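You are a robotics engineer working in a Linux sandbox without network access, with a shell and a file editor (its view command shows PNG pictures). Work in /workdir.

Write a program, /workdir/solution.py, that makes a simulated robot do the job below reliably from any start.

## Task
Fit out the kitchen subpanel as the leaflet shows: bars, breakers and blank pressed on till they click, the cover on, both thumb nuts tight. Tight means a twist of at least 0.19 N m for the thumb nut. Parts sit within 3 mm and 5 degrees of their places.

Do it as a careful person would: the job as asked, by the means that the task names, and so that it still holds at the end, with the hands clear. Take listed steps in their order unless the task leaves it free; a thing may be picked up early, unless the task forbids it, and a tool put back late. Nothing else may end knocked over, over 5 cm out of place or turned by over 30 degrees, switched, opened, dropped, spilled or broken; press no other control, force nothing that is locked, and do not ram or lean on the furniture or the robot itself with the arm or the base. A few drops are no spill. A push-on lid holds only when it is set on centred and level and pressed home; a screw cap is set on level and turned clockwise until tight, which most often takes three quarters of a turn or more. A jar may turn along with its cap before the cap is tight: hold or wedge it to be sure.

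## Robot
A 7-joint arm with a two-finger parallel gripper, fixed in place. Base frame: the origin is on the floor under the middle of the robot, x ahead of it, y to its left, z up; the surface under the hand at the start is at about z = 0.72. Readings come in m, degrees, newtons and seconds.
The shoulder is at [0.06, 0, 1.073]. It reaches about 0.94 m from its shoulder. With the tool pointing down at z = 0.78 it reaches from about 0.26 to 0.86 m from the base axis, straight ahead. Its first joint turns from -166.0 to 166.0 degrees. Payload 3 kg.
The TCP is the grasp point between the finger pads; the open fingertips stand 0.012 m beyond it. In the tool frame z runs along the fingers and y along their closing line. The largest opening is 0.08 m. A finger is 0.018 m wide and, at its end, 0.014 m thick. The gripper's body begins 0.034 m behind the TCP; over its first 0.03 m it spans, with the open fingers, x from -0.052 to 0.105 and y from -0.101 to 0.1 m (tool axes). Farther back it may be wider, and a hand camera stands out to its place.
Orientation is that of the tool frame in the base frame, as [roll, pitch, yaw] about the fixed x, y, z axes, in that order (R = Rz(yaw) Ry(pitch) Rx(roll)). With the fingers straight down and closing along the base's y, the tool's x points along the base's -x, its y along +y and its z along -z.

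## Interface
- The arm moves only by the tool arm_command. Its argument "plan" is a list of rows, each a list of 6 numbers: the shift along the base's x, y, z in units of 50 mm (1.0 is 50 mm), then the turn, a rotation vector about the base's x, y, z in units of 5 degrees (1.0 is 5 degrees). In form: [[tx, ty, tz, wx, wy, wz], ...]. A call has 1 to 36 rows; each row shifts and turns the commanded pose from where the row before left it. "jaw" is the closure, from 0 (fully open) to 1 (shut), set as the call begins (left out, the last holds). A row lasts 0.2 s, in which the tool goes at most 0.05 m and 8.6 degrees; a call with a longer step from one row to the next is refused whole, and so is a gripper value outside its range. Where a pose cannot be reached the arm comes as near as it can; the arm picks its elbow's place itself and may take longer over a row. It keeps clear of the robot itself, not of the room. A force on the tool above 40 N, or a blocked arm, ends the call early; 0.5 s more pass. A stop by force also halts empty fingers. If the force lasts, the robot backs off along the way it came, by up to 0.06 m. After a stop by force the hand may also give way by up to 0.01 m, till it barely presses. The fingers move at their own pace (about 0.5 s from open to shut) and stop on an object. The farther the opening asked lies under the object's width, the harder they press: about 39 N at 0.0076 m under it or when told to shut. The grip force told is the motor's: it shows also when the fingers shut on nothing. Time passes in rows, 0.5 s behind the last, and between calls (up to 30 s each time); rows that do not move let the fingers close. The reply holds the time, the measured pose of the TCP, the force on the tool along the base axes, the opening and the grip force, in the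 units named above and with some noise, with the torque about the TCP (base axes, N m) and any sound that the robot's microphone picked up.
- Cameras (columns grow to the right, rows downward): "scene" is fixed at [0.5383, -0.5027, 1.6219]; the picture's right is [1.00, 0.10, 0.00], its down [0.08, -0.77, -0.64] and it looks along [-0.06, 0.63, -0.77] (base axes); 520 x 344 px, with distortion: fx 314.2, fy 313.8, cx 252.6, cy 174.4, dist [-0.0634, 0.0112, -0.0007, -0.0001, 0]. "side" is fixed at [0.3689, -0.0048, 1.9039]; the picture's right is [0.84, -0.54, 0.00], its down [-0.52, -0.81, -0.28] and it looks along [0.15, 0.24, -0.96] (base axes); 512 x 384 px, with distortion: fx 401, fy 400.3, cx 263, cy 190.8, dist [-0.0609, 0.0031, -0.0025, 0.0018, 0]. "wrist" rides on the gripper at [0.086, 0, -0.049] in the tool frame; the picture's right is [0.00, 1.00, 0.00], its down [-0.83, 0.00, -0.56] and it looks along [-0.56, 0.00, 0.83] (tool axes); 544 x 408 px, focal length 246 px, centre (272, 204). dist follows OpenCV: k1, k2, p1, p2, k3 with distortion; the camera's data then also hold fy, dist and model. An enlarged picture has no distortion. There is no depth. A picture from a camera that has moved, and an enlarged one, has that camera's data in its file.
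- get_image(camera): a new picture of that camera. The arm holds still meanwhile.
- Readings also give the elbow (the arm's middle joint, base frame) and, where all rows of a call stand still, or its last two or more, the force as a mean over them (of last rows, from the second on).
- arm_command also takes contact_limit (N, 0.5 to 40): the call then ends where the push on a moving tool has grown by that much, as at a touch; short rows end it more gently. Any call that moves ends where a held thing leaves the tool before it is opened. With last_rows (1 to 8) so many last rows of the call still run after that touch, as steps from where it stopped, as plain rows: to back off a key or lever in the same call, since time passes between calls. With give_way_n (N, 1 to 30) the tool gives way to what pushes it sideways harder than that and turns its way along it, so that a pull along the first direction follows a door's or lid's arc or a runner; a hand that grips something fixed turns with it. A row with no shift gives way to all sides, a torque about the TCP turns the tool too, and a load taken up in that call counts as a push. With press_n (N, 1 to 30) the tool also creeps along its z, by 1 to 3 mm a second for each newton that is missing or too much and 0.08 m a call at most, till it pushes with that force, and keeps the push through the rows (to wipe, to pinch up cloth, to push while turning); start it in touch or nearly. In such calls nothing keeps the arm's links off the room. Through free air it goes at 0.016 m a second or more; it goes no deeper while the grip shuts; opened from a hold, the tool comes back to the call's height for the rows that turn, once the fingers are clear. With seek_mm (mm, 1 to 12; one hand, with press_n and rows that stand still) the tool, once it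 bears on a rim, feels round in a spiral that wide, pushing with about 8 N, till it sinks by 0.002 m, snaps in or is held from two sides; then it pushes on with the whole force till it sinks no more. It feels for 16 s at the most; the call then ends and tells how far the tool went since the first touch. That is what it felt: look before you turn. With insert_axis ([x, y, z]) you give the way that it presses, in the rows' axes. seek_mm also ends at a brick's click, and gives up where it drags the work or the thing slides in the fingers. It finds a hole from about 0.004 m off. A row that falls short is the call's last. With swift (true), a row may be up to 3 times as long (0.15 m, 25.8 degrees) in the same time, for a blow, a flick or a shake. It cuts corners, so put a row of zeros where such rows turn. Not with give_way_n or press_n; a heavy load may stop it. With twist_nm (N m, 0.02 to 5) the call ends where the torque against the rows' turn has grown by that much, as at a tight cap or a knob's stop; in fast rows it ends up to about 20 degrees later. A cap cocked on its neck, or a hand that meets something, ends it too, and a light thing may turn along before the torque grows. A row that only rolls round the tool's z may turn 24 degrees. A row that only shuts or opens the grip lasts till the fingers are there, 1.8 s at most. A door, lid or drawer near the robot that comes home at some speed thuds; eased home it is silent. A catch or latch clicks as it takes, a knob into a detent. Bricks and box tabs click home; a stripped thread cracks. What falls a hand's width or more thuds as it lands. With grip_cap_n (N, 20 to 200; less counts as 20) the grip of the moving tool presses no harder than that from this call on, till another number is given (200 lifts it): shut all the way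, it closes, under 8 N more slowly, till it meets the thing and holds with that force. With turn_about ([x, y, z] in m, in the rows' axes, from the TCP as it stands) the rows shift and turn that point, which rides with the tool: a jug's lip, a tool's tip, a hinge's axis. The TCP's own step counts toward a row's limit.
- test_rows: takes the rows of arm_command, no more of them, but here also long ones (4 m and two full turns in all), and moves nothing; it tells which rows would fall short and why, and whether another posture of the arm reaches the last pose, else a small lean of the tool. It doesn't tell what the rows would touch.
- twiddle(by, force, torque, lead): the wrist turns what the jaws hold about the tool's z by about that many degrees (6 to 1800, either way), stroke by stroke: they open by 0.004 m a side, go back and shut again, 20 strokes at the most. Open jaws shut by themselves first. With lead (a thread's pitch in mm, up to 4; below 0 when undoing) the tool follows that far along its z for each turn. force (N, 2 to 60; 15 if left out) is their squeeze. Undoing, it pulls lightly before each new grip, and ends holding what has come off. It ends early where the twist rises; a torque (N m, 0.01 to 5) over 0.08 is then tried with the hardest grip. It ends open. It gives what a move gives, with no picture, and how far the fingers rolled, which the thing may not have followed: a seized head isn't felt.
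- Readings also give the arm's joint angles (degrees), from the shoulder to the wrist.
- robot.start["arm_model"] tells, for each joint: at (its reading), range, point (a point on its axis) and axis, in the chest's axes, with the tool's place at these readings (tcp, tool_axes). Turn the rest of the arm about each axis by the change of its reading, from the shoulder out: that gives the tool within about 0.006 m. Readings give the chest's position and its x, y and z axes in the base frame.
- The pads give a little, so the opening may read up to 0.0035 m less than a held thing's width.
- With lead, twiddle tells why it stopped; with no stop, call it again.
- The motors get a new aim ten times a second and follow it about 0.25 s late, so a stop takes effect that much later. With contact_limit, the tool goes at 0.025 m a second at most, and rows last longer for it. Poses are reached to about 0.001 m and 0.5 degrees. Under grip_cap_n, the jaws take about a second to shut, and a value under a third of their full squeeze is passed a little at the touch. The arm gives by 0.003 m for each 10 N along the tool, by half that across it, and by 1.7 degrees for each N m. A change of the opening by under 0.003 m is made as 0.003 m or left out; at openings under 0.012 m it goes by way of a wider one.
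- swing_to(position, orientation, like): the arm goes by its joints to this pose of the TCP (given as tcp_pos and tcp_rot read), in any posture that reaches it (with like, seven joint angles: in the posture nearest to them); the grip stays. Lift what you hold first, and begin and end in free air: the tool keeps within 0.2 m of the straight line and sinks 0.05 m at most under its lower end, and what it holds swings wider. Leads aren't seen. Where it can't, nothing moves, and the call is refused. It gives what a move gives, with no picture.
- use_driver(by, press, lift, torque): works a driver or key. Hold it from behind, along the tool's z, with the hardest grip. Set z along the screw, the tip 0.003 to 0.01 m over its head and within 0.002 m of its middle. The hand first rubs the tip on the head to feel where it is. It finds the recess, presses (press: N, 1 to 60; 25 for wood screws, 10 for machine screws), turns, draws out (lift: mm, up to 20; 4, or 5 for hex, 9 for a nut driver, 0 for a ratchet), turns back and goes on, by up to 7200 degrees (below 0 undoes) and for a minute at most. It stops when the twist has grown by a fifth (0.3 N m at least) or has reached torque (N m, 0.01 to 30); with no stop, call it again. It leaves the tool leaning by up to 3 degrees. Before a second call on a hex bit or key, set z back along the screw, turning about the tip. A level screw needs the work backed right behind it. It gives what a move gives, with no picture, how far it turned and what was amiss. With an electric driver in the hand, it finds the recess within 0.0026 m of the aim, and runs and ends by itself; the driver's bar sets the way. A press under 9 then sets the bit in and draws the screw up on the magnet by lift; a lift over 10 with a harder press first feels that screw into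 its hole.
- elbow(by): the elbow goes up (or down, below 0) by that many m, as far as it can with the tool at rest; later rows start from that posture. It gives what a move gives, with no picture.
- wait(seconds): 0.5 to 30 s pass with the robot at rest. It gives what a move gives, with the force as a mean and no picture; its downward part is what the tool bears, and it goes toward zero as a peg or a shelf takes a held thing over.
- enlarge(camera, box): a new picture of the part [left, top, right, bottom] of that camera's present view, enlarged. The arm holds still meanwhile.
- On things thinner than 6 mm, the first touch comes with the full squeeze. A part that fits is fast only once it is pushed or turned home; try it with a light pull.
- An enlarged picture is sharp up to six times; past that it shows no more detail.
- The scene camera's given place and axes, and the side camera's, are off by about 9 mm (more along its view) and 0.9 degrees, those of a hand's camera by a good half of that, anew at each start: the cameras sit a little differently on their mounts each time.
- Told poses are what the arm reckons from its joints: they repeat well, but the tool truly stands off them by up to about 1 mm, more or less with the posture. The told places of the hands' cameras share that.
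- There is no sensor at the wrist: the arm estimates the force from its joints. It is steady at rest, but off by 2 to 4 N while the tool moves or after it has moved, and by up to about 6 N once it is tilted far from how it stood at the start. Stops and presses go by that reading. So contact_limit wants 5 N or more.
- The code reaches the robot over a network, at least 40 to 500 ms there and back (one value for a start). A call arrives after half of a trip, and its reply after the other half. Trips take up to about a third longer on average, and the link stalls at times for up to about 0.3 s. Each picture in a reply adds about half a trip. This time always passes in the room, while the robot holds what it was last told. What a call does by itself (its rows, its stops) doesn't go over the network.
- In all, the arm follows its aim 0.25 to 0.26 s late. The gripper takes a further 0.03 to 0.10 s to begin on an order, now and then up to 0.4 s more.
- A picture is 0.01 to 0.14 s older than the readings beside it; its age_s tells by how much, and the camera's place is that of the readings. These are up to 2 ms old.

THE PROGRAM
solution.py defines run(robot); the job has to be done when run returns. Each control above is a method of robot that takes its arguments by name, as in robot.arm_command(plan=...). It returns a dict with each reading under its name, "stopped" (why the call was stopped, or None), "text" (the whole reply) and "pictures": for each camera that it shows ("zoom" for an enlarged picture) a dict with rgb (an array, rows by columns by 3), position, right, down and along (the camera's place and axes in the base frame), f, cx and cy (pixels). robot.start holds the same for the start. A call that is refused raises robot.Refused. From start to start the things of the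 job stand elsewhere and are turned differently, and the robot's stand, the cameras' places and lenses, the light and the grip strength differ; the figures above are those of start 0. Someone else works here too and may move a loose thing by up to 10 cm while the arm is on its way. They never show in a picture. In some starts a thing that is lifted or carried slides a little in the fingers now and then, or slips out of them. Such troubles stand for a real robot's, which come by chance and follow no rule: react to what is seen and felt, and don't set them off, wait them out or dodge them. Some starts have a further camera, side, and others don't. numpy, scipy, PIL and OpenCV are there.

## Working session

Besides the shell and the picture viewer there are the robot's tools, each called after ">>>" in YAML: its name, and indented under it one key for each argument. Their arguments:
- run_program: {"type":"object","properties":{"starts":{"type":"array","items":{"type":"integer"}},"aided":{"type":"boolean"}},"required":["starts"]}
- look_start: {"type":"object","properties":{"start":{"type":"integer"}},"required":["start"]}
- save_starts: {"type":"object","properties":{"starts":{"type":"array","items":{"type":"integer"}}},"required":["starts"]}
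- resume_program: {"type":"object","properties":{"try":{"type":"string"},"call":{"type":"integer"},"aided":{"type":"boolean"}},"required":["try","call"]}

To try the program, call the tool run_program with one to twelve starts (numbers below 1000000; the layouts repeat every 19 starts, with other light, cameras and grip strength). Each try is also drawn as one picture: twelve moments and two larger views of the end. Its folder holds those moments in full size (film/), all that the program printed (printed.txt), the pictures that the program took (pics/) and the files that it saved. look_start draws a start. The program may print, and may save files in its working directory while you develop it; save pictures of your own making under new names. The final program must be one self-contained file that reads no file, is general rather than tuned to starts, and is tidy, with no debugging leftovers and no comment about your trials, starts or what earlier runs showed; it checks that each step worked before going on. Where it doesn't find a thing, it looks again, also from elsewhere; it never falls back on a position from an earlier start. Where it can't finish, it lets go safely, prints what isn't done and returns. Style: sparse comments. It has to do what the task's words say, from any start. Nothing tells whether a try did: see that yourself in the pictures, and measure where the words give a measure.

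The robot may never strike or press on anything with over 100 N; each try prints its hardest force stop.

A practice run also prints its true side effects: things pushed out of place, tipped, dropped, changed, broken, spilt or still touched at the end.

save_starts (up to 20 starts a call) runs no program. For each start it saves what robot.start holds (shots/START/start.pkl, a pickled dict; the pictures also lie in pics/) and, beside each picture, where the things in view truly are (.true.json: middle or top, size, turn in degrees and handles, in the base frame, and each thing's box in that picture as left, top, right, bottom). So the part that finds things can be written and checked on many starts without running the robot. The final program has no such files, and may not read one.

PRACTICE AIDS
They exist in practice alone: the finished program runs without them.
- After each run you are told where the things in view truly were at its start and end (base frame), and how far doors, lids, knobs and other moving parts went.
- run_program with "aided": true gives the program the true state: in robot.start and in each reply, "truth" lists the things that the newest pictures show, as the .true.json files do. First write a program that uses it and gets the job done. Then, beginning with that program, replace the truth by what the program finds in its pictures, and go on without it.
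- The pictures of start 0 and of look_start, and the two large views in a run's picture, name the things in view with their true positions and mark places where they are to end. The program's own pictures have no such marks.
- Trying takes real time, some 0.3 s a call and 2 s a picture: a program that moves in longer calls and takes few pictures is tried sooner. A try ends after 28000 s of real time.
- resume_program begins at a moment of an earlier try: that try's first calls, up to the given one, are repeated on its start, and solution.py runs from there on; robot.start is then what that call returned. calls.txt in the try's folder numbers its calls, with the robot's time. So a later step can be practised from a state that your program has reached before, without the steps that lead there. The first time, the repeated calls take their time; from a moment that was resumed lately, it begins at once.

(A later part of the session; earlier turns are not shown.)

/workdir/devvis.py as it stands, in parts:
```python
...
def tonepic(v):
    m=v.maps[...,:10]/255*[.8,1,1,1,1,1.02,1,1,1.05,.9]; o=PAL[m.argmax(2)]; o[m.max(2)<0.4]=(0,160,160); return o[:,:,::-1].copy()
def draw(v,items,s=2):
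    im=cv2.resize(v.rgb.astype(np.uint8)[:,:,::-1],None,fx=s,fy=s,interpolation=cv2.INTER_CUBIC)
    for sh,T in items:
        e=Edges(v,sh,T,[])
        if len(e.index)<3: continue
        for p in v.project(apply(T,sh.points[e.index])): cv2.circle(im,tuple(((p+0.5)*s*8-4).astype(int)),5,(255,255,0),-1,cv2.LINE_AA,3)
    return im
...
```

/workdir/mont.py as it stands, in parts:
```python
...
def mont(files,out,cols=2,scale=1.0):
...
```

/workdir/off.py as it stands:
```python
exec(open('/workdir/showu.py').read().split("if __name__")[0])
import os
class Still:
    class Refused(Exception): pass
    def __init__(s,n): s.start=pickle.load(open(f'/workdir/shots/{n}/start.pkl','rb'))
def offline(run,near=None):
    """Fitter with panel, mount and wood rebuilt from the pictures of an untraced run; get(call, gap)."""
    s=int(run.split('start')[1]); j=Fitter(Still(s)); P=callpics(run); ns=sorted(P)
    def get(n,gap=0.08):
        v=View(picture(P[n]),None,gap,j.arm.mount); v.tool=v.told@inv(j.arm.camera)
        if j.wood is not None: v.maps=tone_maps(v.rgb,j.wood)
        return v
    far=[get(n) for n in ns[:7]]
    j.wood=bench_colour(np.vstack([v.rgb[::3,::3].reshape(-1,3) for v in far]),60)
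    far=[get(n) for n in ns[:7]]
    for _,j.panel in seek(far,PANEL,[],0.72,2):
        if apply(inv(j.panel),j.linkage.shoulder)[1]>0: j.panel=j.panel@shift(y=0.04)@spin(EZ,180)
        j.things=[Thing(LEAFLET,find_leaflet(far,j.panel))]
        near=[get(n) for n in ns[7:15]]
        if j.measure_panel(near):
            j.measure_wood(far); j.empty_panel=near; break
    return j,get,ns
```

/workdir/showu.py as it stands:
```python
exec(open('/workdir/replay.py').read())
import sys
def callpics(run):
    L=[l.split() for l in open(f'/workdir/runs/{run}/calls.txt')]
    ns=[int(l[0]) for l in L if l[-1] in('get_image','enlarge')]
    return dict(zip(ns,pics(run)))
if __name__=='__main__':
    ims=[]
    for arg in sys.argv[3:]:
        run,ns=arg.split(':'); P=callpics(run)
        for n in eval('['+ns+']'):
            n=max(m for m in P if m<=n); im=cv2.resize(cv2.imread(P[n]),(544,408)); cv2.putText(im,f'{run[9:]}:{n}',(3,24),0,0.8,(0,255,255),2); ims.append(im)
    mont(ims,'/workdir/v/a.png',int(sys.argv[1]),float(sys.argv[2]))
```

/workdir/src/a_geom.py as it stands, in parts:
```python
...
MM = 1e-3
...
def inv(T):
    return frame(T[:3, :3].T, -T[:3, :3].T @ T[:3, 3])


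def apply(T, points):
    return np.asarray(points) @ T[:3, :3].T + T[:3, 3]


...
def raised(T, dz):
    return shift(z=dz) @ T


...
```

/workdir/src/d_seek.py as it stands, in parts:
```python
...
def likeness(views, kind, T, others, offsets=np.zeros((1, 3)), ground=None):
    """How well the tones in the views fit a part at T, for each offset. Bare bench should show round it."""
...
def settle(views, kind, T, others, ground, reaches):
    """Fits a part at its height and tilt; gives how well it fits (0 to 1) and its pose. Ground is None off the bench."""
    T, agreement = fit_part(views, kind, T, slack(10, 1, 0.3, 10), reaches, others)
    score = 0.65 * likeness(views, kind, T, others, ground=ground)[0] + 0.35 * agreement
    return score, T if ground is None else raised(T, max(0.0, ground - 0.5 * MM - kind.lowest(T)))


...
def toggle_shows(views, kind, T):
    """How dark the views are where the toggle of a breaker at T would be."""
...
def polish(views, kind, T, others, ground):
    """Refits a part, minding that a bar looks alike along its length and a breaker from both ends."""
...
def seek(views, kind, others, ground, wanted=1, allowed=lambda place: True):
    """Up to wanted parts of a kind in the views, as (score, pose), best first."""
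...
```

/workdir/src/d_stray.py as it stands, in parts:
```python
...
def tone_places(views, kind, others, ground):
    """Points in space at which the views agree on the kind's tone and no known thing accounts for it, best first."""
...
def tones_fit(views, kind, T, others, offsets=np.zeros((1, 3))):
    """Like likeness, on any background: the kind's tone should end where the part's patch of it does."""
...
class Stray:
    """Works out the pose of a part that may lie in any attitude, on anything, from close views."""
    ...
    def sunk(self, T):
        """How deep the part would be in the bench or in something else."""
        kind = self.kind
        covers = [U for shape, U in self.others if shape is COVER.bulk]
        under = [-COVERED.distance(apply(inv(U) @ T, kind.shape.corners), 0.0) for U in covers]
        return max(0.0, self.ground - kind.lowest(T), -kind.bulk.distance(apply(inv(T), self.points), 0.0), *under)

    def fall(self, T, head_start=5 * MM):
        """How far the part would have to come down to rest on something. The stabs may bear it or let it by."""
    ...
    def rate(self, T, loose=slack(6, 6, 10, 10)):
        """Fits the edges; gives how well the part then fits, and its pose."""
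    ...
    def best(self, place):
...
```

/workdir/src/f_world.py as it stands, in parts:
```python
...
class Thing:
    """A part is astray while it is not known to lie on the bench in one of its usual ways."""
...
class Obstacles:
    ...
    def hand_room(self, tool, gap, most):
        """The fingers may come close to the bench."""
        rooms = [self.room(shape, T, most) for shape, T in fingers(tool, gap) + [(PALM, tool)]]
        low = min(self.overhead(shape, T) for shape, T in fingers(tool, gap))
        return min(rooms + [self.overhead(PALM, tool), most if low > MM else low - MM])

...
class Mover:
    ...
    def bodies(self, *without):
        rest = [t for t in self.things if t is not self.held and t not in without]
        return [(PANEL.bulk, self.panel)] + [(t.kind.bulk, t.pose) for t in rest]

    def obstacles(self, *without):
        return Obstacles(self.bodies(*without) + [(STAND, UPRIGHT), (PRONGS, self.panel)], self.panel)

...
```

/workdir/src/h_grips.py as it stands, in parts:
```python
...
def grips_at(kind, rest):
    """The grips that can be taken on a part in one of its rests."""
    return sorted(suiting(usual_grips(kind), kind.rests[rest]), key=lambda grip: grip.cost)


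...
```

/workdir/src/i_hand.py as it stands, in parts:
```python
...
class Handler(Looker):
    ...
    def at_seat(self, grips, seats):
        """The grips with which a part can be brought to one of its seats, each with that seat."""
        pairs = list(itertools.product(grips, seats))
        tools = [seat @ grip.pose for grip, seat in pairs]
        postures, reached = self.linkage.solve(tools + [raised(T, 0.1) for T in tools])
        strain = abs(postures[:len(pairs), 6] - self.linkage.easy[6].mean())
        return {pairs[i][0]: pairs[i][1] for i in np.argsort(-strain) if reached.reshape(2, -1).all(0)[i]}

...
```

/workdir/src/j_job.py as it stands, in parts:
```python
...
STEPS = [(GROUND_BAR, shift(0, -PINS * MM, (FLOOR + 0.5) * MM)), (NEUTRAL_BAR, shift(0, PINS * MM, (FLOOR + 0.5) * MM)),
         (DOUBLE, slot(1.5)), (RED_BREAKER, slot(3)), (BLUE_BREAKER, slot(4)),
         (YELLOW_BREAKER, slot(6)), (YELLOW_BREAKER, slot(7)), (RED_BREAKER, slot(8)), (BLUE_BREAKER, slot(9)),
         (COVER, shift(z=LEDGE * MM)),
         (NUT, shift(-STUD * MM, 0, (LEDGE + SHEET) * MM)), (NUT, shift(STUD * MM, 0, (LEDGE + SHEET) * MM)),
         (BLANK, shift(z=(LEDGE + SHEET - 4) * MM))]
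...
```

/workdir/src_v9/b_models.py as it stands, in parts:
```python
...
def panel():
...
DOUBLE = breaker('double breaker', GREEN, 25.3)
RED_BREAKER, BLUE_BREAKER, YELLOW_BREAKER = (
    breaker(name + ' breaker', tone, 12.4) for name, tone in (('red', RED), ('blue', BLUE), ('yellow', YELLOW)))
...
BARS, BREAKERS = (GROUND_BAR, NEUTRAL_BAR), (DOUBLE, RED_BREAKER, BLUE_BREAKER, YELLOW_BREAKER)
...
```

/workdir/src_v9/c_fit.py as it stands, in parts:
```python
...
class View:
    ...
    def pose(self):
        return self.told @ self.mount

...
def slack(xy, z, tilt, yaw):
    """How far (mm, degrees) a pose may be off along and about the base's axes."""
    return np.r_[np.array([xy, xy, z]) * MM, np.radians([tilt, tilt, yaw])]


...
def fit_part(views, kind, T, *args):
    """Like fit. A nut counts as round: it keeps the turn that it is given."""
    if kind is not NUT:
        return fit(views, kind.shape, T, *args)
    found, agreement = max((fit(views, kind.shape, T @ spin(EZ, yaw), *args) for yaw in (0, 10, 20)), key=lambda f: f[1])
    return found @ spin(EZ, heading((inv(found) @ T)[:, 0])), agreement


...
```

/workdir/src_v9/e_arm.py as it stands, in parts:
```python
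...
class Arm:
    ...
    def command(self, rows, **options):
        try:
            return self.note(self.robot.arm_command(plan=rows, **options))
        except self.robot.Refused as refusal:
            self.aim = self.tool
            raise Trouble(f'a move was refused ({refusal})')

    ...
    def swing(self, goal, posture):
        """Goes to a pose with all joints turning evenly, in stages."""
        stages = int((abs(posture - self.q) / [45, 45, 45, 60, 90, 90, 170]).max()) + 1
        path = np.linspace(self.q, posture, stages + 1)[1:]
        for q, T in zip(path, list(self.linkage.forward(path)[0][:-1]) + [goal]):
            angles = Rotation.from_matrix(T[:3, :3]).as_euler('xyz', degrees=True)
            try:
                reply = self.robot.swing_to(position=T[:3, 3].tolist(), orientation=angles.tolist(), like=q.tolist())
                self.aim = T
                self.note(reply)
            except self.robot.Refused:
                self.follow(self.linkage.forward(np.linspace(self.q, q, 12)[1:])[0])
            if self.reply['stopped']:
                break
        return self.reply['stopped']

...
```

View /workdir/v/a.png

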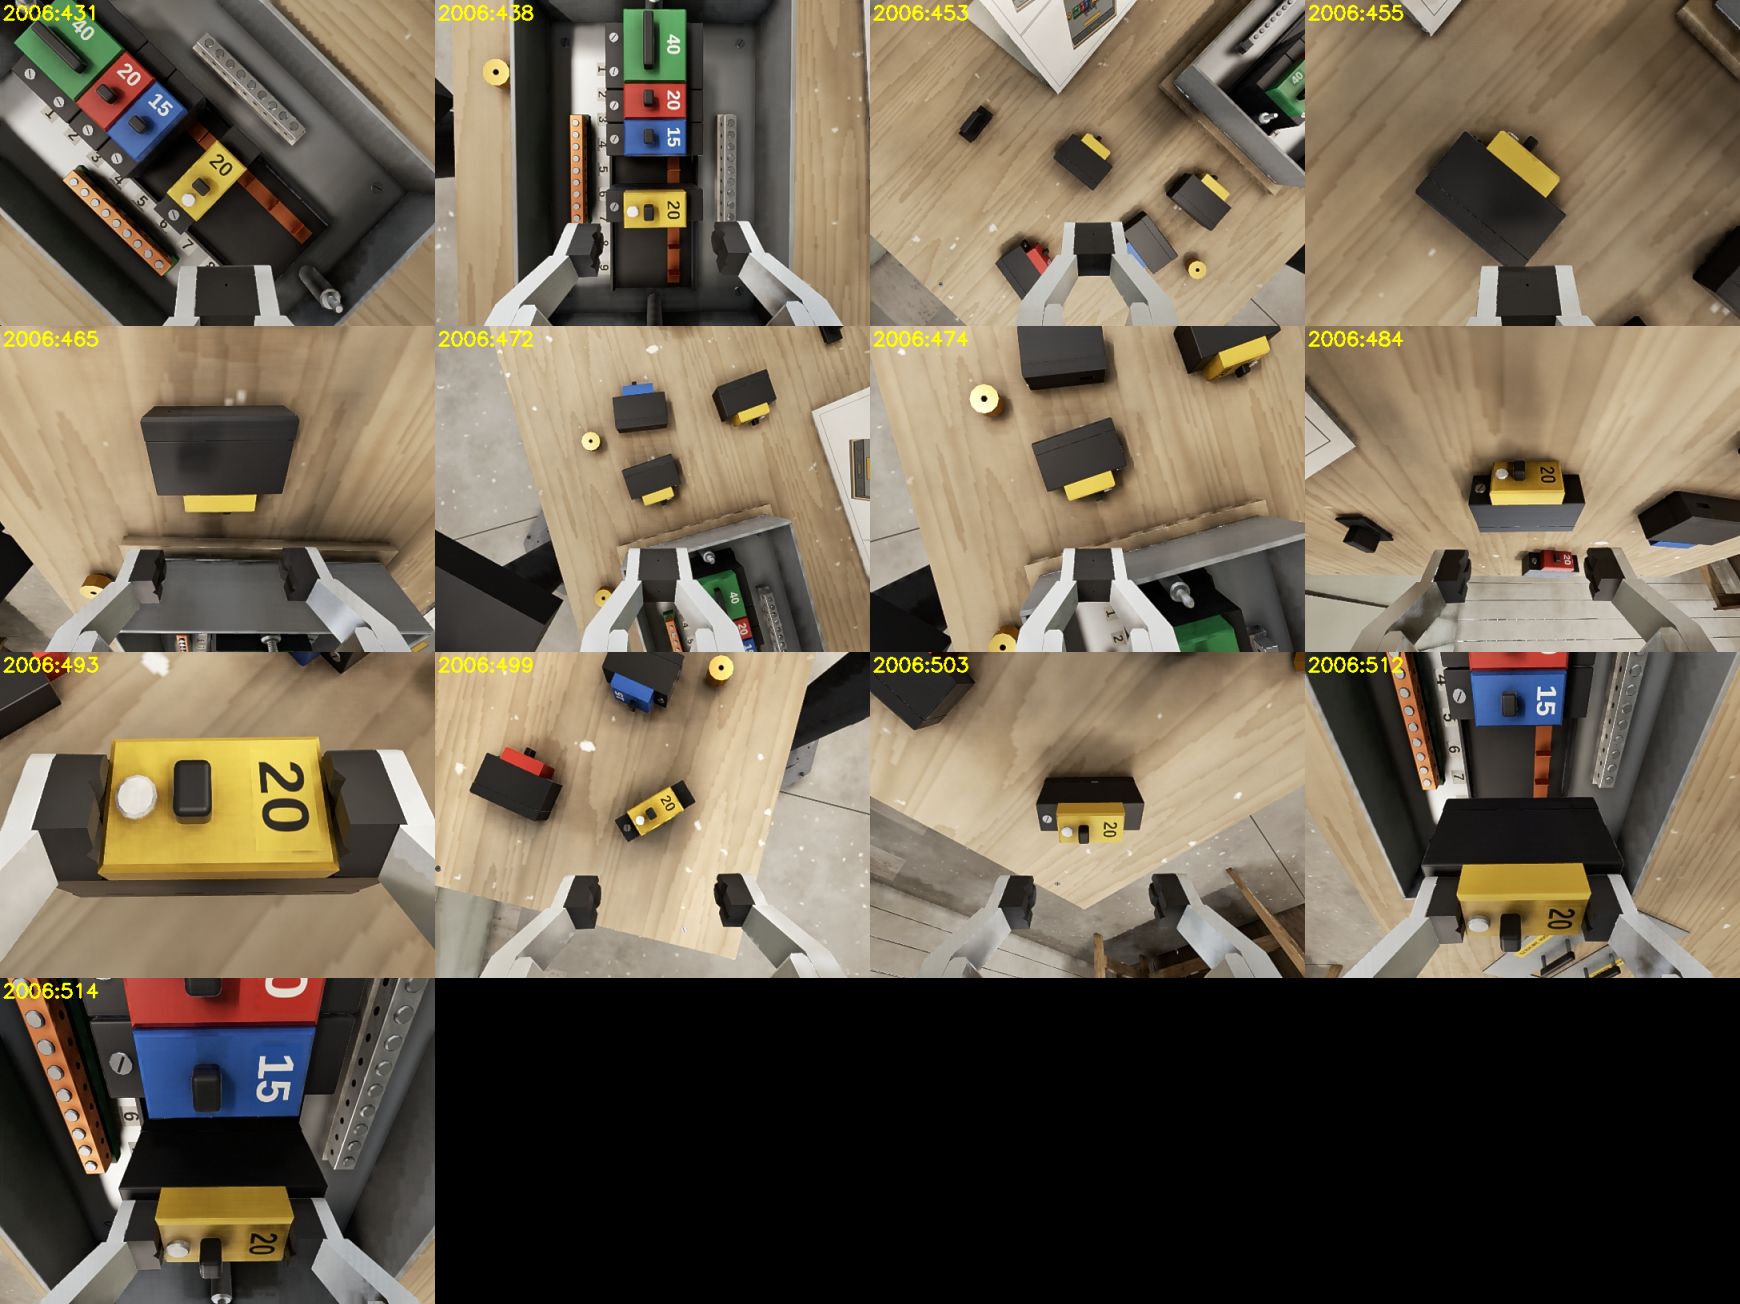

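```bash
cd /workdir; cat > t_2005.py <<'EOF'
exec(open('/workdir/off.py').read())
j,get,ns=offline('042_start2005')
V=[get(351),get(352)]
sc,T=seek(V,YELLOW_BREAKER,j.bodies(),j.ground,1)[0]; sc,T=polish(V[1:],YELLOW_BREAKER,T,j.bodies(),j.ground); print(sc)
ims=[]
for n in (356,363,370,377,384,391):
    v=get(n,0.065); s,U=settle([v],YELLOW_BREAKER,T,j.bodies(),j.ground,(3,1.5,1,.6))
    U2,ag=fit_part([v],YELLOW_BREAKER,T,slack(10,1,.3,10),(3,1.5,1,.6),j.bodies())
    print(n,round(s,2),tw(inv(T)@U),'lik',likeness([v],YELLOW_BREAKER,U,j.bodies(),ground=j.ground),'ag',round(ag,2))
    if n in(356,363): ims+=[draw(v,[(YELLOW_BREAKER.shape,U)],1),tonepic(v)]
mont(ims,'v/a.png',2,1.3)
# bars with breakers in
j.things=[]
for k,s in STEPS[:6]:
    t=Thing(k,j.panel@s); t.fitted=True; j.things.append(t)
for t in j.things:
    *_,grip=j.at_seat([g for g in grips_at(t.kind,0) if g.final],[t.pose])
    goal=raised(t.pose@grip.pose,(5 if t.kind in BREAKERS else 1)*MM); ob=j.obstacles(t)
    print(t.kind.name,[round(ob.hand_room(raised(goal,z),grip.width+8*MM,.012)*1e3,1) for z in (0,.01,.03,.055)])
EOF
python3 t_2005.py; cat src/h_grips.py
```

```text
0.8810557151516828
356 0.45 [ 0.04  0.18 -0.38  0.44 -0.03 -0.02] lik [0.406] ag 0.51
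363 0.51 [ 0.05  0.1  -0.16  0.08 -0.04 -0.02] lik [0.483] ag 0.52
370 0.55 [ 0.04  0.2  -0.15  0.17 -0.04 -0.01] lik [0.535] ag 0.53
377 0.53 [ 0.04  0.04 -0.22  0.14 -0.03 -0.02] lik [0.51] ag 0.53
384 0.47 [ 0.05 -0.01  0.2   0.16 -0.04 -0.01] lik [0.429] ag 0.52
391 0.48 [ 0.05 -0.2   0.02 -0.01 -0.05 -0.01] lik [0.448] ag 0.5
ground bar [np.float64(-9.6), np.float64(-4.3), np.float64(9.7), 12.0]
neutral bar [np.float64(-9.6), np.float64(-4.3), np.float64(9.7), 12.0]
double breaker [12.0, 12.0, 12.0, 12.0]
red breaker [np.float64(4.0), np.float64(4.0), 12.0, 12.0]
blue breaker [np.float64(4.0), np.float64(4.0), 12.0, 12.0]
yellow breaker [12.0, 12.0, 12.0, 12.0]


# ---------------------------------------------------------------- ways to hold the parts

ROLL_GAP = 23 * MM


class Grip:
    """The tool's pose in a part's frame, the part's width between the pads, and how little the grip is liked."""

    def __init__(self, pose, width, cost, final=False, play=13):
        self.pose, self.width, self.cost, self.final = pose, width * MM, cost, final
        self.gap = min(OPEN, self.width + play * MM)
        self.lay = self.rank = self.path = self.push = None


def suiting(grips, rest, slant=0.2, headroom=4 * MM):
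    """The grips with which the hand keeps off the bench when the part lies like this."""
    rows = np.reshape([rest[2] @ grip.pose for grip in grips], (-1, 4))
    closing = abs(rows[:, 1])
    palm = (rows[:, :3] @ PALM.corners.T).min(1, initial=1) + rows[:, 3]
    tips = (np.c_[rows[:, 0], -closing, rows[:, 2]] @ FINGER.corners.T).min(1, initial=1) + rows[:, 3]
    tips -= closing * np.array([grip.gap for grip in grips]) / 2
    return list(itertools.compress(grips, (closing < slant) & (rows[:, 2] < -0.15) & (tips > 1.4 * MM) & (palm > headroom)))


def pinch(point, closing, back, width, cost=0.0, final=False):
    """The hand at point (mm) with its wrist toward back, both ways round."""
    return [Grip(frame(np.c_[np.cross(back, y), y, -back], np.array(point) * MM), width, cost, final)
            for y in (closing, -closing)]


def leaning(up, toward, degrees):
    return up * np.cos(np.radians(degrees)) + toward * np.sin(np.radians(degrees))


def fingertip(degrees):
    """How far (mm) a leaning finger reaches below the TCP."""
    return 12 * np.cos(np.radians(degrees)) + 9.5 * abs(np.sin(np.radians(degrees)))


def breaker_grips(kind):
    half, grips = kind.shape.hi[0] / MM, []
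    grips += pinch((0, 0, 59.2), EY, EZ, 44, final=True)
    for s in (1, -1):
        for a in (22, 36, 46, 54, 62, 70, 77, 90):
            for x, cost in ((half - 7, 0), (half + 1, 12))[:1 + (a > 60)]:
                grips += pinch((s * x, 0, 47 + fingertip(a)), EY, leaning(EZ, s * EX, a), 44, cost + abs(a - 60) / 6)
        for a, (y, top), (depth, cost) in itertools.product((0, -18, 18, -35, 35), ((14, 60), (33, 45.4), (-33, 45.4)),
                                                            ((19, 5), (11, 14))):
            if top < 60:
                y = np.sign(y) * (23.5 + (fingertip(90 - abs(a)) if a * y > 0 else 9.5 + abs(a) / 5))
            point = s * (half - depth + fingertip(a)), y, top / 2
            grips += pinch(point, EZ, leaning(s * EX, EY, a), top, cost + abs(a) / 4)
        for a, z in itertools.product((0, -16, 16), (22, 11)):
            point = s * (half - 17 + fingertip(a)), 0, z
            grips += pinch(point, EY, leaning(s * EX, EZ, a), 75.6, 40 + abs(a) / 4 - z / 4)
    for a in (0, -20, 20, -38, 38):
        grips += pinch((0, 0, 55), EX, leaning(EZ, EY, a), 2 * half, 5 + abs(a) / 4)
    return grips


def bar_grips():
    grips = []
    for x, a in itertools.product((0, -22, 22, -42, 42), (0, -20, 20, -36, 36)):
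        cost = abs(x) / 4 + abs(a) / 4
        grips += pinch((x, 0, 12 + fingertip(a)), EY, leaning(EZ, EX, a), 11.6, cost, x == a == 0)
        for grip in pinch((x, fingertip(a) - 5, 10.5), EZ, leaning(EY, EX, a), 21.5, cost):
            grip.pose = shift(z=10.5 * MM) @ spin(EX, -9.6) @ shift(z=-10.5 * MM) @ grip.pose
            grips.append(grip)
    return grips


def nut_grips():
    grips = []
    for yaw, (a, low) in itertools.product(range(0, 180, 15), ((0, 7), (0, 10), (-22, 4), (22, 4), (-38, 2), (38, 2))):
        side, closing = apply(spin(EZ, yaw), [EX, EY])
        back = leaning(EZ, side, a)
        point = side * 3 * back.dot(side) + EZ * (low + fingertip(a))
        grips += pinch(point, closing, back, 26, low + abs(a) / 4 + (yaw % 45 > 0), a == 0)
    return grips


def blank_grips():
    grips = []
    for a, (low, cost) in itertools.product((0, -20, 20, -36, 36), ((9, 0), (15, 8))):
        grips += pinch((a / 7, 0, low + fingertip(a)), EY, leaning(EZ, EX, a), 33.4, cost + abs(a) / 4, a == 0)
        grips += pinch((0, 0, low + fingertip(a)), EX, leaning(EZ, EY, a), 9.8, cost + abs(a) / 4)
    return grips


def cover_grips():
    return [grip for x, y, a in itertools.product((0, -16, 16), (-50, 50), (0, -15, 15, -30, 30))
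            for grip in pinch((x, y, 27), EY, leaning(EZ, EX, a), 10, abs(x) / 2 + abs(a) / 4, True)]


def roll_path(along, flip):
    """Tool poses, in the frame of a lying bar, by which one pad's edge rolls it onto its base."""
    rest, edge, gap = GROUND_BAR.rests[1], 4.5, ROLL_GAP
    hinge = shift(along, apply(rest, [0, -7.75 * MM, 9 * MM])[1] + 9 * MM)
    a = np.radians(np.arange(0, 51, 5))
    arc = [(-2.6 - edge, 16.0), (-1.3 - edge, 15.8)]
    arc += list(zip(15.5 * np.sin(a) - edge * np.cos(a), 15.5 * np.cos(a) + edge * np.sin(a)))
    arc += [(11.5, 13.5), (14, 14.5), (17, 16)]
    hand = spin(EX, 8) @ shift(0, -gap / 2, 12 * MM) @ spin(EZ, flip) @ DOWN
    return [inv(rest) @ hinge @ shift(0, y * MM, (z - 2.3) * MM) @ hand for y, z in arc]


@functools.cache
def rolls():
    """The ways to roll a lying bar, each told as a grip."""
    grips = []
    for offset, flip in itertools.product((0, -18, 18, -32, 32), (0, 180)):
        path = roll_path(offset * MM, flip)
        grips.append(Grip(path[7], ROLL_GAP / MM, abs(offset) / 2))
        grips[-1].path = path
    return grips


@functools.cache
def usual_grips(kind):
    makers = {NUT: nut_grips, BLANK: blank_grips, COVER: cover_grips, GROUND_BAR: bar_grips, NEUTRAL_BAR: bar_grips}
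    return makers[kind]() if kind in makers else breaker_grips(kind)


@functools.cache
def grips_at(kind, rest):
    """The grips that can be taken on a part in one of its rests."""
    return sorted(suiting(usual_grips(kind), kind.rests[rest]), key=lambda grip: grip.cost)


@functools.cache
def awkward_grips_at(kind, rest):
    """Askew and shallow grips that do for getting a part out of a tight place."""
    shape, grips = kind.bulk, []
    pad = np.array([(x, 0, z) for x in np.linspace(-7.5, 7.5, 6) for z in np.linspace(-6.5, 10.5, 7)]) * MM
    for grip in grips_at(kind, rest):
        if (kind.rests[rest] @ grip.pose)[2, 2] > -0.9 or (kind is NUT and grip.cost > 7) or grip.gap == OPEN:
            continue
        for x, up, pitch, roll in itertools.product((0, -6, 6), (0, 3, 6), (0, -5, 5, -9, 9, -14, 14), (0, -9, 9)):
            pose = grip.pose @ shift(x * MM, 0, -up * MM) @ spin(EY, pitch) @ spin(EX, roll)
            overlap = min((shape.depth(apply(pose, pad + [0, 0, s * grip.width * np.sin(np.radians(roll)) / 2])) < 0).sum()
                          for s in (1, -1))
            other = Grip(pose, grip.width / MM, 40 - overlap + abs(roll) + abs(pitch) / 3 + abs(x))
            if overlap >= 9 and suiting([other], kind.rests[rest]) and all(
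                    body.distance(apply(inv(T), shape.cloud), MM) >= MM for body, T in fingers(pose, grip.width + 7 * MM)):
                grips.append(other)
    return sorted(grips, key=lambda grip: grip.cost)


def lays(kind, middle):
    """Ways to set a part down, as (rank, risk, pose): in a rest, or swayed so little that it drops into it."""
    lifts = (0, 8, 16, 24, 32) if kind in BARS + (BLANK,) else (0,)
    for (i, rest), axis in itertools.product(enumerate(kind.rests + kind.odd_rests), (EX, -EX, EY, -EY)):
        rank = min(i, len(kind.rests)) + (rest[2, 2] < -0.9)
        poses = [kind.grounded(spin(axis, sway) @ rest) for sway in range(0, 60, 5)]
        rises = np.diff([apply(T, middle)[2] for T in poses]) > 0
        for (k, T), lift in itertools.product(enumerate(poses[:9]), lifts):
            if k == 0 or rises[:k + 2].all():
                yield rank, 2.5 * k + lift, raised(T, lift * MM)


def pinches_round(points, closing, steps):
    """The grips, closing along an axis, whose pads meet enough of a part's surface points (mm)."""
    for angle in range(0, 360, 10):
        back = apply(spin(closing, angle), EX if closing is EZ else EZ)
        across = np.cross(back, closing)
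        x, y, z = ((points - points.mean(0)) @ np.c_[across, closing, back]).T
        for u, w in itertools.product(np.arange(-5, 6) * steps[0], np.arange(-1, 11) * steps[1]):
            swept, held = y[(abs(x - u) < 11) & (z > w - 13.5)], y[(abs(x - u) < 9.5) & (abs(z - w + 2) < 10)]
            if len(held) and z.max() < w + 30 and np.ptp(swept) < min(np.ptp(held) + 3, 77):
                touch = min((held < held.min() + 0.7).sum(), (held > held.max() - 0.7).sum())
                if touch >= 10:
                    point = points.mean(0) + u * across + w * back + (held.min() + held.max()) / 2 * closing
                    cost = np.hypot(u, w) / 3 + 200 / touch + 25 * (np.ptp(held) > 70)
                    yield from pinch(point, closing, back, np.ptp(held), cost)


def rolled(grip, degrees):
    """A grip with the hand rolled aside; the part comes straight as the fingers close."""
    pose = grip.pose @ shift(z=-abs(degrees) / 6 * MM) @ spin(EX, degrees)
    other = Grip(pose, grip.width / MM, grip.cost + abs(degrees), play=8)
    other.rank, other.lay = grip.rank, grip.lay
    return other


def shoves(thing, panel):
    """Strokes of the shut fingers that push a part along the level, each told as a grip."""
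    kind, cloud = thing.kind, apply(thing.pose, thing.kind.shape.cloud)
    length = thing.pose[:3, np.argmax(kind.shape.hi - kind.shape.lo)]
    yaws = [heading(v) + quarter for v in (length, panel[:, 0]) for quarter in range(0, 360, 90)]
    heights = cloud[:, 2].min() + 3 * MM, min(cloud[:, 2].min() + 20 * MM, cloud[:, 2].max() - 6 * MM)
    for way, yaw, tilt, z, aside in itertools.product(yaws[:4], yaws, (0, -18, 18), heights, (0, -0.3, 0.3)):
        ahead, across = apply(spin(EZ, way), [EX, EY])
        middle = thing.centre + aside * np.ptp(cloud @ across) * across
        T = shift(*middle[:2], z + (fingertip(tilt) * MM)) @ spin(EZ, yaw) @ spin(EY, tilt) @ DOWN
        behind = (cloud - middle)[abs((cloud - middle) @ across) < 0.02] @ ahead
        tip = (apply(T, box(10, 16, (-8, 12)).corners) - middle) @ ahead
        T = shift(*ahead * (behind.min() - tip.max() - 2 * MM)) @ T
        for distance in (0.03, 0.055):
            shove = Grip(inv(thing.pose) @ T, 0, 30 * abs(aside) + abs(tilt) / 6 + abs(wrap(way - yaw, 180)) / 10, play=0)
            shove.push = ahead * distance
            yield shove


def slips_over(thing, grip):
    """Whether the open fingers get past a part's overhangs as they come down."""
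    cloud = apply(thing.pose, thing.kind.shape.cloud)
    return all(finger.distance(apply(inv(T), cloud), MM) >= MM for height in range(0, 32, 4)
               for finger, T in fingers(backed(thing.pose @ grip.pose, height * MM), grip.gap))


@functools.cache
def any_grips(kind):
    """Grips from all sides, for a part that lies anyhow. Each knows the best way in which it can set the part down."""
    points = np.array([p for solid in kind.shape.solids for p, _ in solid.surface(2 * MM)]) / MM
    steps = (6, 5) if kind in BREAKERS else (8, 2) if kind in BARS else (2.5, 2)
    closings = (EX, EZ) if kind is NUT else (EX, EY, EZ)
    left = cover_grips() if kind is COVER else [grip for axis in closings for grip in pinches_round(points, axis, steps)]
    grips, turns = [], range(0, 180, 30) if kind is NUT else [0]
    for rank, risk, lay in sorted(lays(kind, points.mean(0) * MM), key=lambda lay: lay[:2]):
        fitting = set(suiting(left, lay, 0.7 if kind in BARS and rank and kind.lowest(lay) > MM else 0.05, 8.5 * MM))
        for grip, turn in itertools.product([grip for grip in left if grip in fitting], turns):
            cost = grip.cost + 60 * rank + risk + np.degrees(np.arccos(-(lay @ grip.pose)[2, 2].clip(-1, 1))) / 8
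            grips.append(Grip(spin(EZ, turn) @ grip.pose, grip.width / MM, cost, play=10))
            grips[-1].rank, grips[-1].lay = rank, lay @ spin(EZ, -turn)
        left = [grip for grip in left if grip not in fitting]
    return sorted(grips, key=lambda grip: grip.cost)
```

View /workdir/v/a.png

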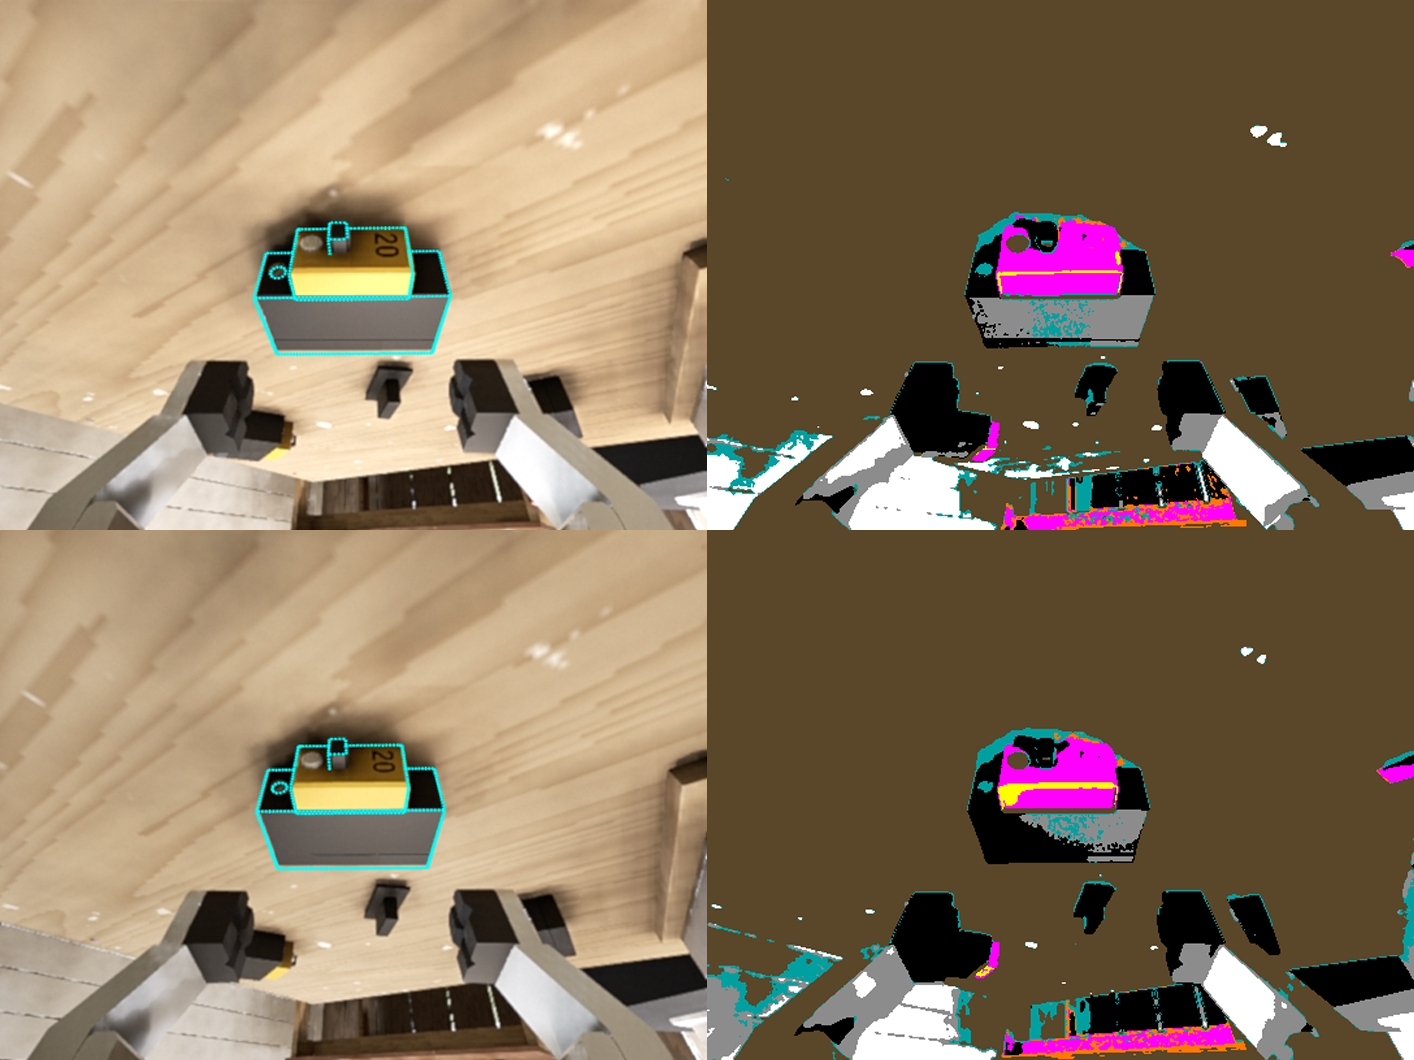

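```bash
cd /workdir; for s in 01 02 03 04 07 09 10 11 12; do echo == $s $(wc -l < runs/042_start20$s/calls.txt); cat runs/042_start20$s/printed.txt | cut -c1-110; done; awk '{print $1,$2,$4}' runs/042_start2009/calls.txt | sed -n 130,520p | sed 's/arm_command/A/; s/swing_to/S/; s/get_image/I/; s/enlarge/Z/' | awk '{d=$2-p; p=$2; if($3=="I"||$3=="Z") printf "%s%s ",$3,$1; else if (d>12) printf "[%d s] ",d; else if ($3=="A") printf "."}' | fold -w 220
```

```text
== 01 756
Trouble: the ground bar is not where it was.
Trouble: the double breaker slipped out.
The subpanel is fitted out.
== 02 758
The subpanel is fitted out.
== 03 885
The subpanel is fitted out.
== 04 1007
Trouble: the arm did not arrive (stopped in row 2: the held thing left the tool; the commanded pose is now the
Trouble: the yellow breaker slipped out.
Trouble: the arm did not arrive (the held thing left the tool; the commanded pose is now the measured one).
Trouble: the thumb nut slipped out.
Trouble: the thumb nut slipped out.
Trouble: the thumb nut is not where it was.
The subpanel is fitted out.
== 07 859
The subpanel is fitted out.
== 09 1056
Trouble: the arm did not arrive (stopped in row 3: the held thing left the tool; the commanded pose is now the
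Trouble: the double breaker is not to be found.
Trouble: the double breaker is not to be found.
Trouble: the arm did not arrive (the held thing left the tool; the commanded pose is now the measured one).
Trouble: the blue breaker slipped out.
The subpanel is fitted out.
== 10 836
Trouble: the blue breaker slipped out.
Trouble: the arm did not arrive (the held thing left the tool; the commanded pose is now the measured one).
The subpanel is fitted out.
== 11 835
The subpanel is fitted out.
== 12 814
Trouble: there is no free way.
The subpanel is fitted out.
[246 s] ..Z134 .Z136 ........I146 Z147 ..I151 .....I158 I160 Z162 Z164 [24 s] I166 I168 I170 I172 I174 I176 I178 I180 I182 I184 I186 I188 I192 I194 I196 I198 I200 I202 I204 I206 I208 I210 I212 I214 I216 I218 I220 I222 I2
24 I226 I228 I230 I232 I234 I236 I238 I240 I242 I244 I246 .I250 I252 I254 I256 I258 I260 I262 I264 I266 I268 I271 Z273 Z275 [22 s] I277 I280 I282 I284 I286 I288 I290 I292 I294 I296 I298 I300 I304 I306 I308 I310 I312 I314
 I316 I318 I320 I322 I324 I326 I328 I330 I332 I334 I336 I338 I340 I342 I344 I346 I348 I350 I352 I354 I356 I358 .I362 I364 I366 I368 I370 I372 I374 I376 I378 I380 I383 Z385 Z387 [22 s] I389 Z390 ..I395 ......Z404 ....I410
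 Z411 .I414 ......I423 .Z425 ........I435 Z436 .I439 .....Z446 ....I452 Z453 .I456 ......I465 .Z467 .......I476 Z477 .I480 ......Z488 .....I495 Z496 .I499 ......Z507 ....I513 Z514 .I517 ...
```

```bash
cd /workdir; python3 showu.py 4 0.8 042_start2009:151,158,160,162,164,271,273,275,383,385,387,389
```

```text
(no output)
```

View /workdir/v/a.png

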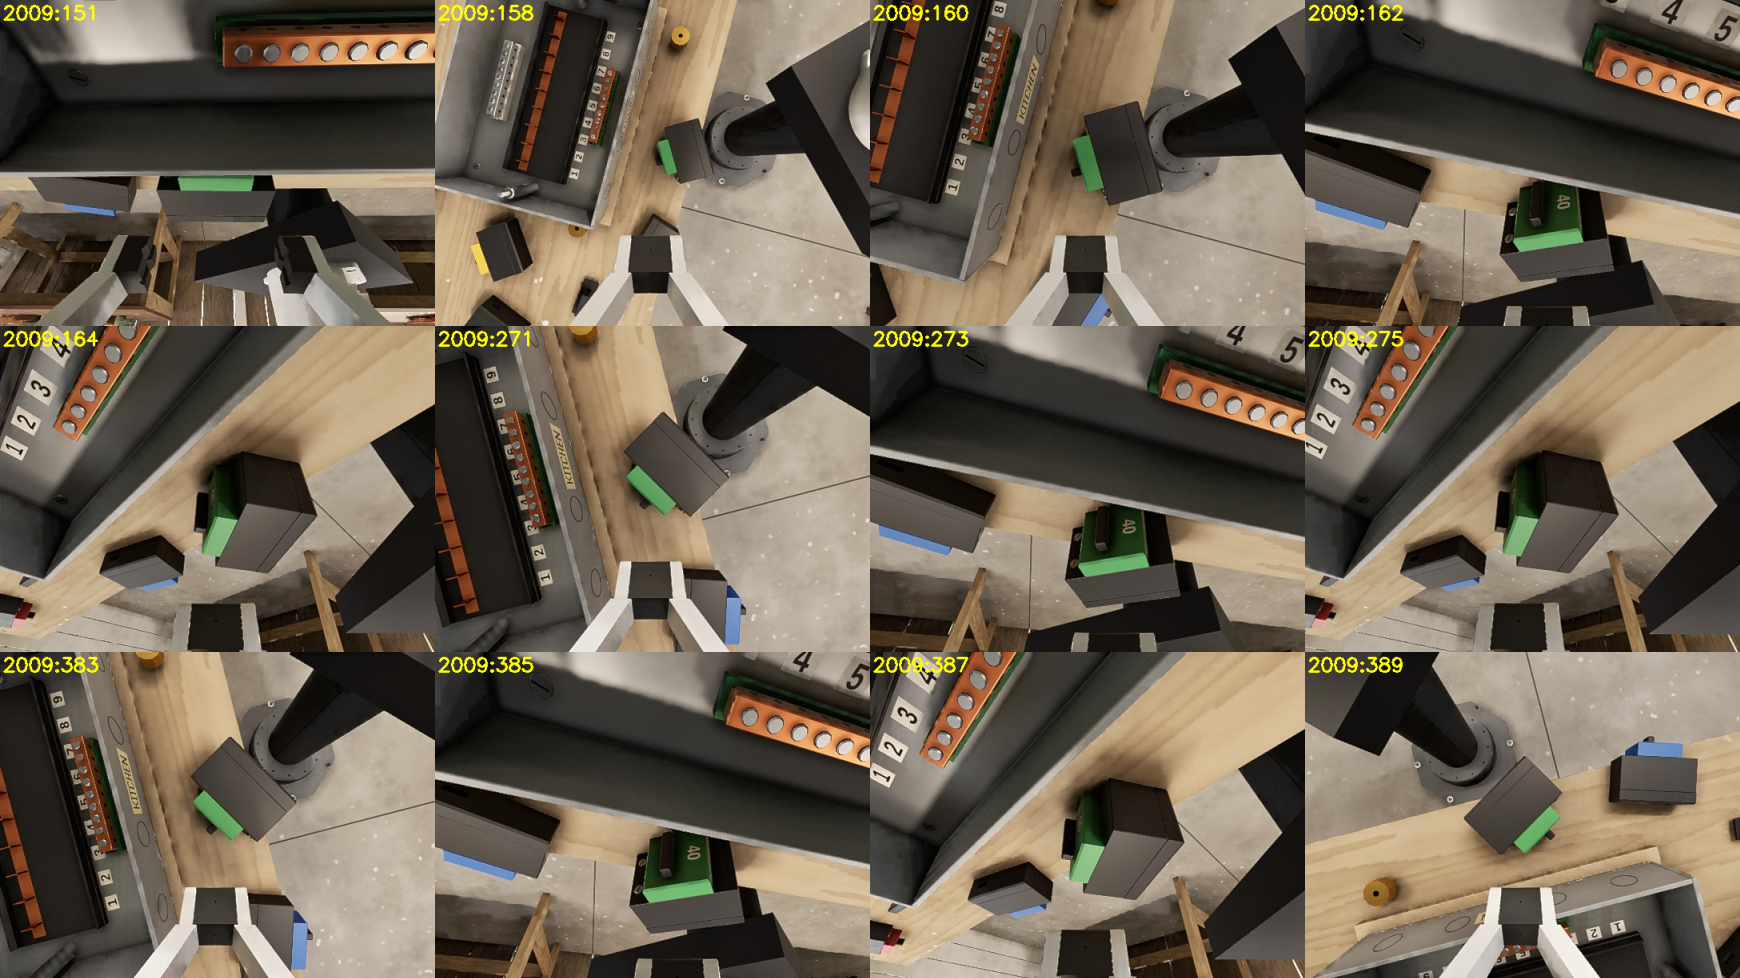

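```bash
cd /workdir; cat > t_2009.py <<'EOF'
exec(open('/workdir/off.py').read())
j,get,ns=offline('042_start2009') if os.path.exists('shots/2009') else None
for k,s in STEPS[:2]:
    t=Thing(k,j.panel@s); t.fitted=True; j.things.append(t)
ims=[]
for calls in ([160,162,164],[271,273,275],[383,385,387]):
    V=[get(n,0) for n in calls]; others=j.bodies(); kind=DOUBLE
    P=tone_places(V,kind,others,j.ground); print([(apply(inv(j.panel),p)*1e3).round() for p in P])
    S=Stray(V,kind,others,j.ground); sc,T=S.best(P[0]); print(round(sc,2),tw(inv(j.panel)@T))
    sk=seek(V,kind,others,j.ground,1); print('seek',[(round(s,2),tw(inv(j.panel)@U)) for s,U in sk])
    if sk:
        s2,U=polish(V,kind,sk[0][1],others,j.ground); r,U2=S.rate(U); print('polish',round(s2,2),'rate',round(r,2),'tones',tones_fit(V,kind,U,others),'lik',likeness(V,kind,U,others),'toggle',toggle_shows(V,kind,U),S.sunk(U),S.fall(U),fit_part(V,kind,U,slack(6,6,10,10),(2,1,.6),others)[1])
    ims+=[draw(v,[(kind.shape,T)],1) for v in V]
ims+=[tonepic(v) for v in V]
mont(ims,'v/a.png',3,0.9)
EOF
cp -r shots/2008 shots/_tmp 2>/dev/null; rm -rf shots/_tmp; echo
```

```text
(no output)
```

>>> save_starts:
  starts: [2009,2001,2012,2004]

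```text
shots/2009: start.pkl, pics/000_scene.true.json, pics/000_wrist.true.json, pics/000_side.true.json
shots/2001: start.pkl, pics/000_scene.true.json, pics/000_wrist.true.json, pics/000_side.true.json
shots/2012: start.pkl, pics/000_scene.true.json, pics/000_wrist.true.json, pics/000_side.true.json
shots/2004: start.pkl, pics/000_scene.true.json, pics/000_wrist.true.json, pics/000_side.true.json
```

```bash
cd /workdir; python3 t_2009.py
```

```text
[array([ -46., -175.,   45.])]
0.38 [ -16.71 -225.     51.56  -62.77 -107.82  -34.3 ]
seek [(np.float64(0.76), array([ -19.25, -220.23,   24.88,  -45.96,  -81.21,  -45.82]))]
polish 0.76 rate 0.6 tones [0.676] lik [0.737] toggle 0.0 0.0004999999999999449 -0.0004999999999999406 0.7193140794223827
[array([ -46., -175.,   46.])]
0.3 [ -12.02 -217.3    46.29  -34.85 -107.44  -52.62]
seek [(np.float64(0.74), array([ -19.02, -220.27,   24.89,  -45.94,  -81.27,  -45.84]))]
polish 0.74 rate 0.59 tones [0.695] lik [0.723] toggle 0.0 0.0004999999999999449 -0.0004999999999999406 0.656556645851918
[array([ -38., -171.,   42.])]
0.61 [ -19.09 -220.34   23.46  -45.83  -81.24  -45.88]
seek [(np.float64(0.76), array([ -18.94, -220.23,   24.94,  -45.9 ,  -81.37,  -45.81]))]
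polish 0.76 rate 0.6 tones [0.657] lik [0.7] toggle 0.0 0.0004999999999999449 -0.0004999999999999406 0.7245080500894454
```

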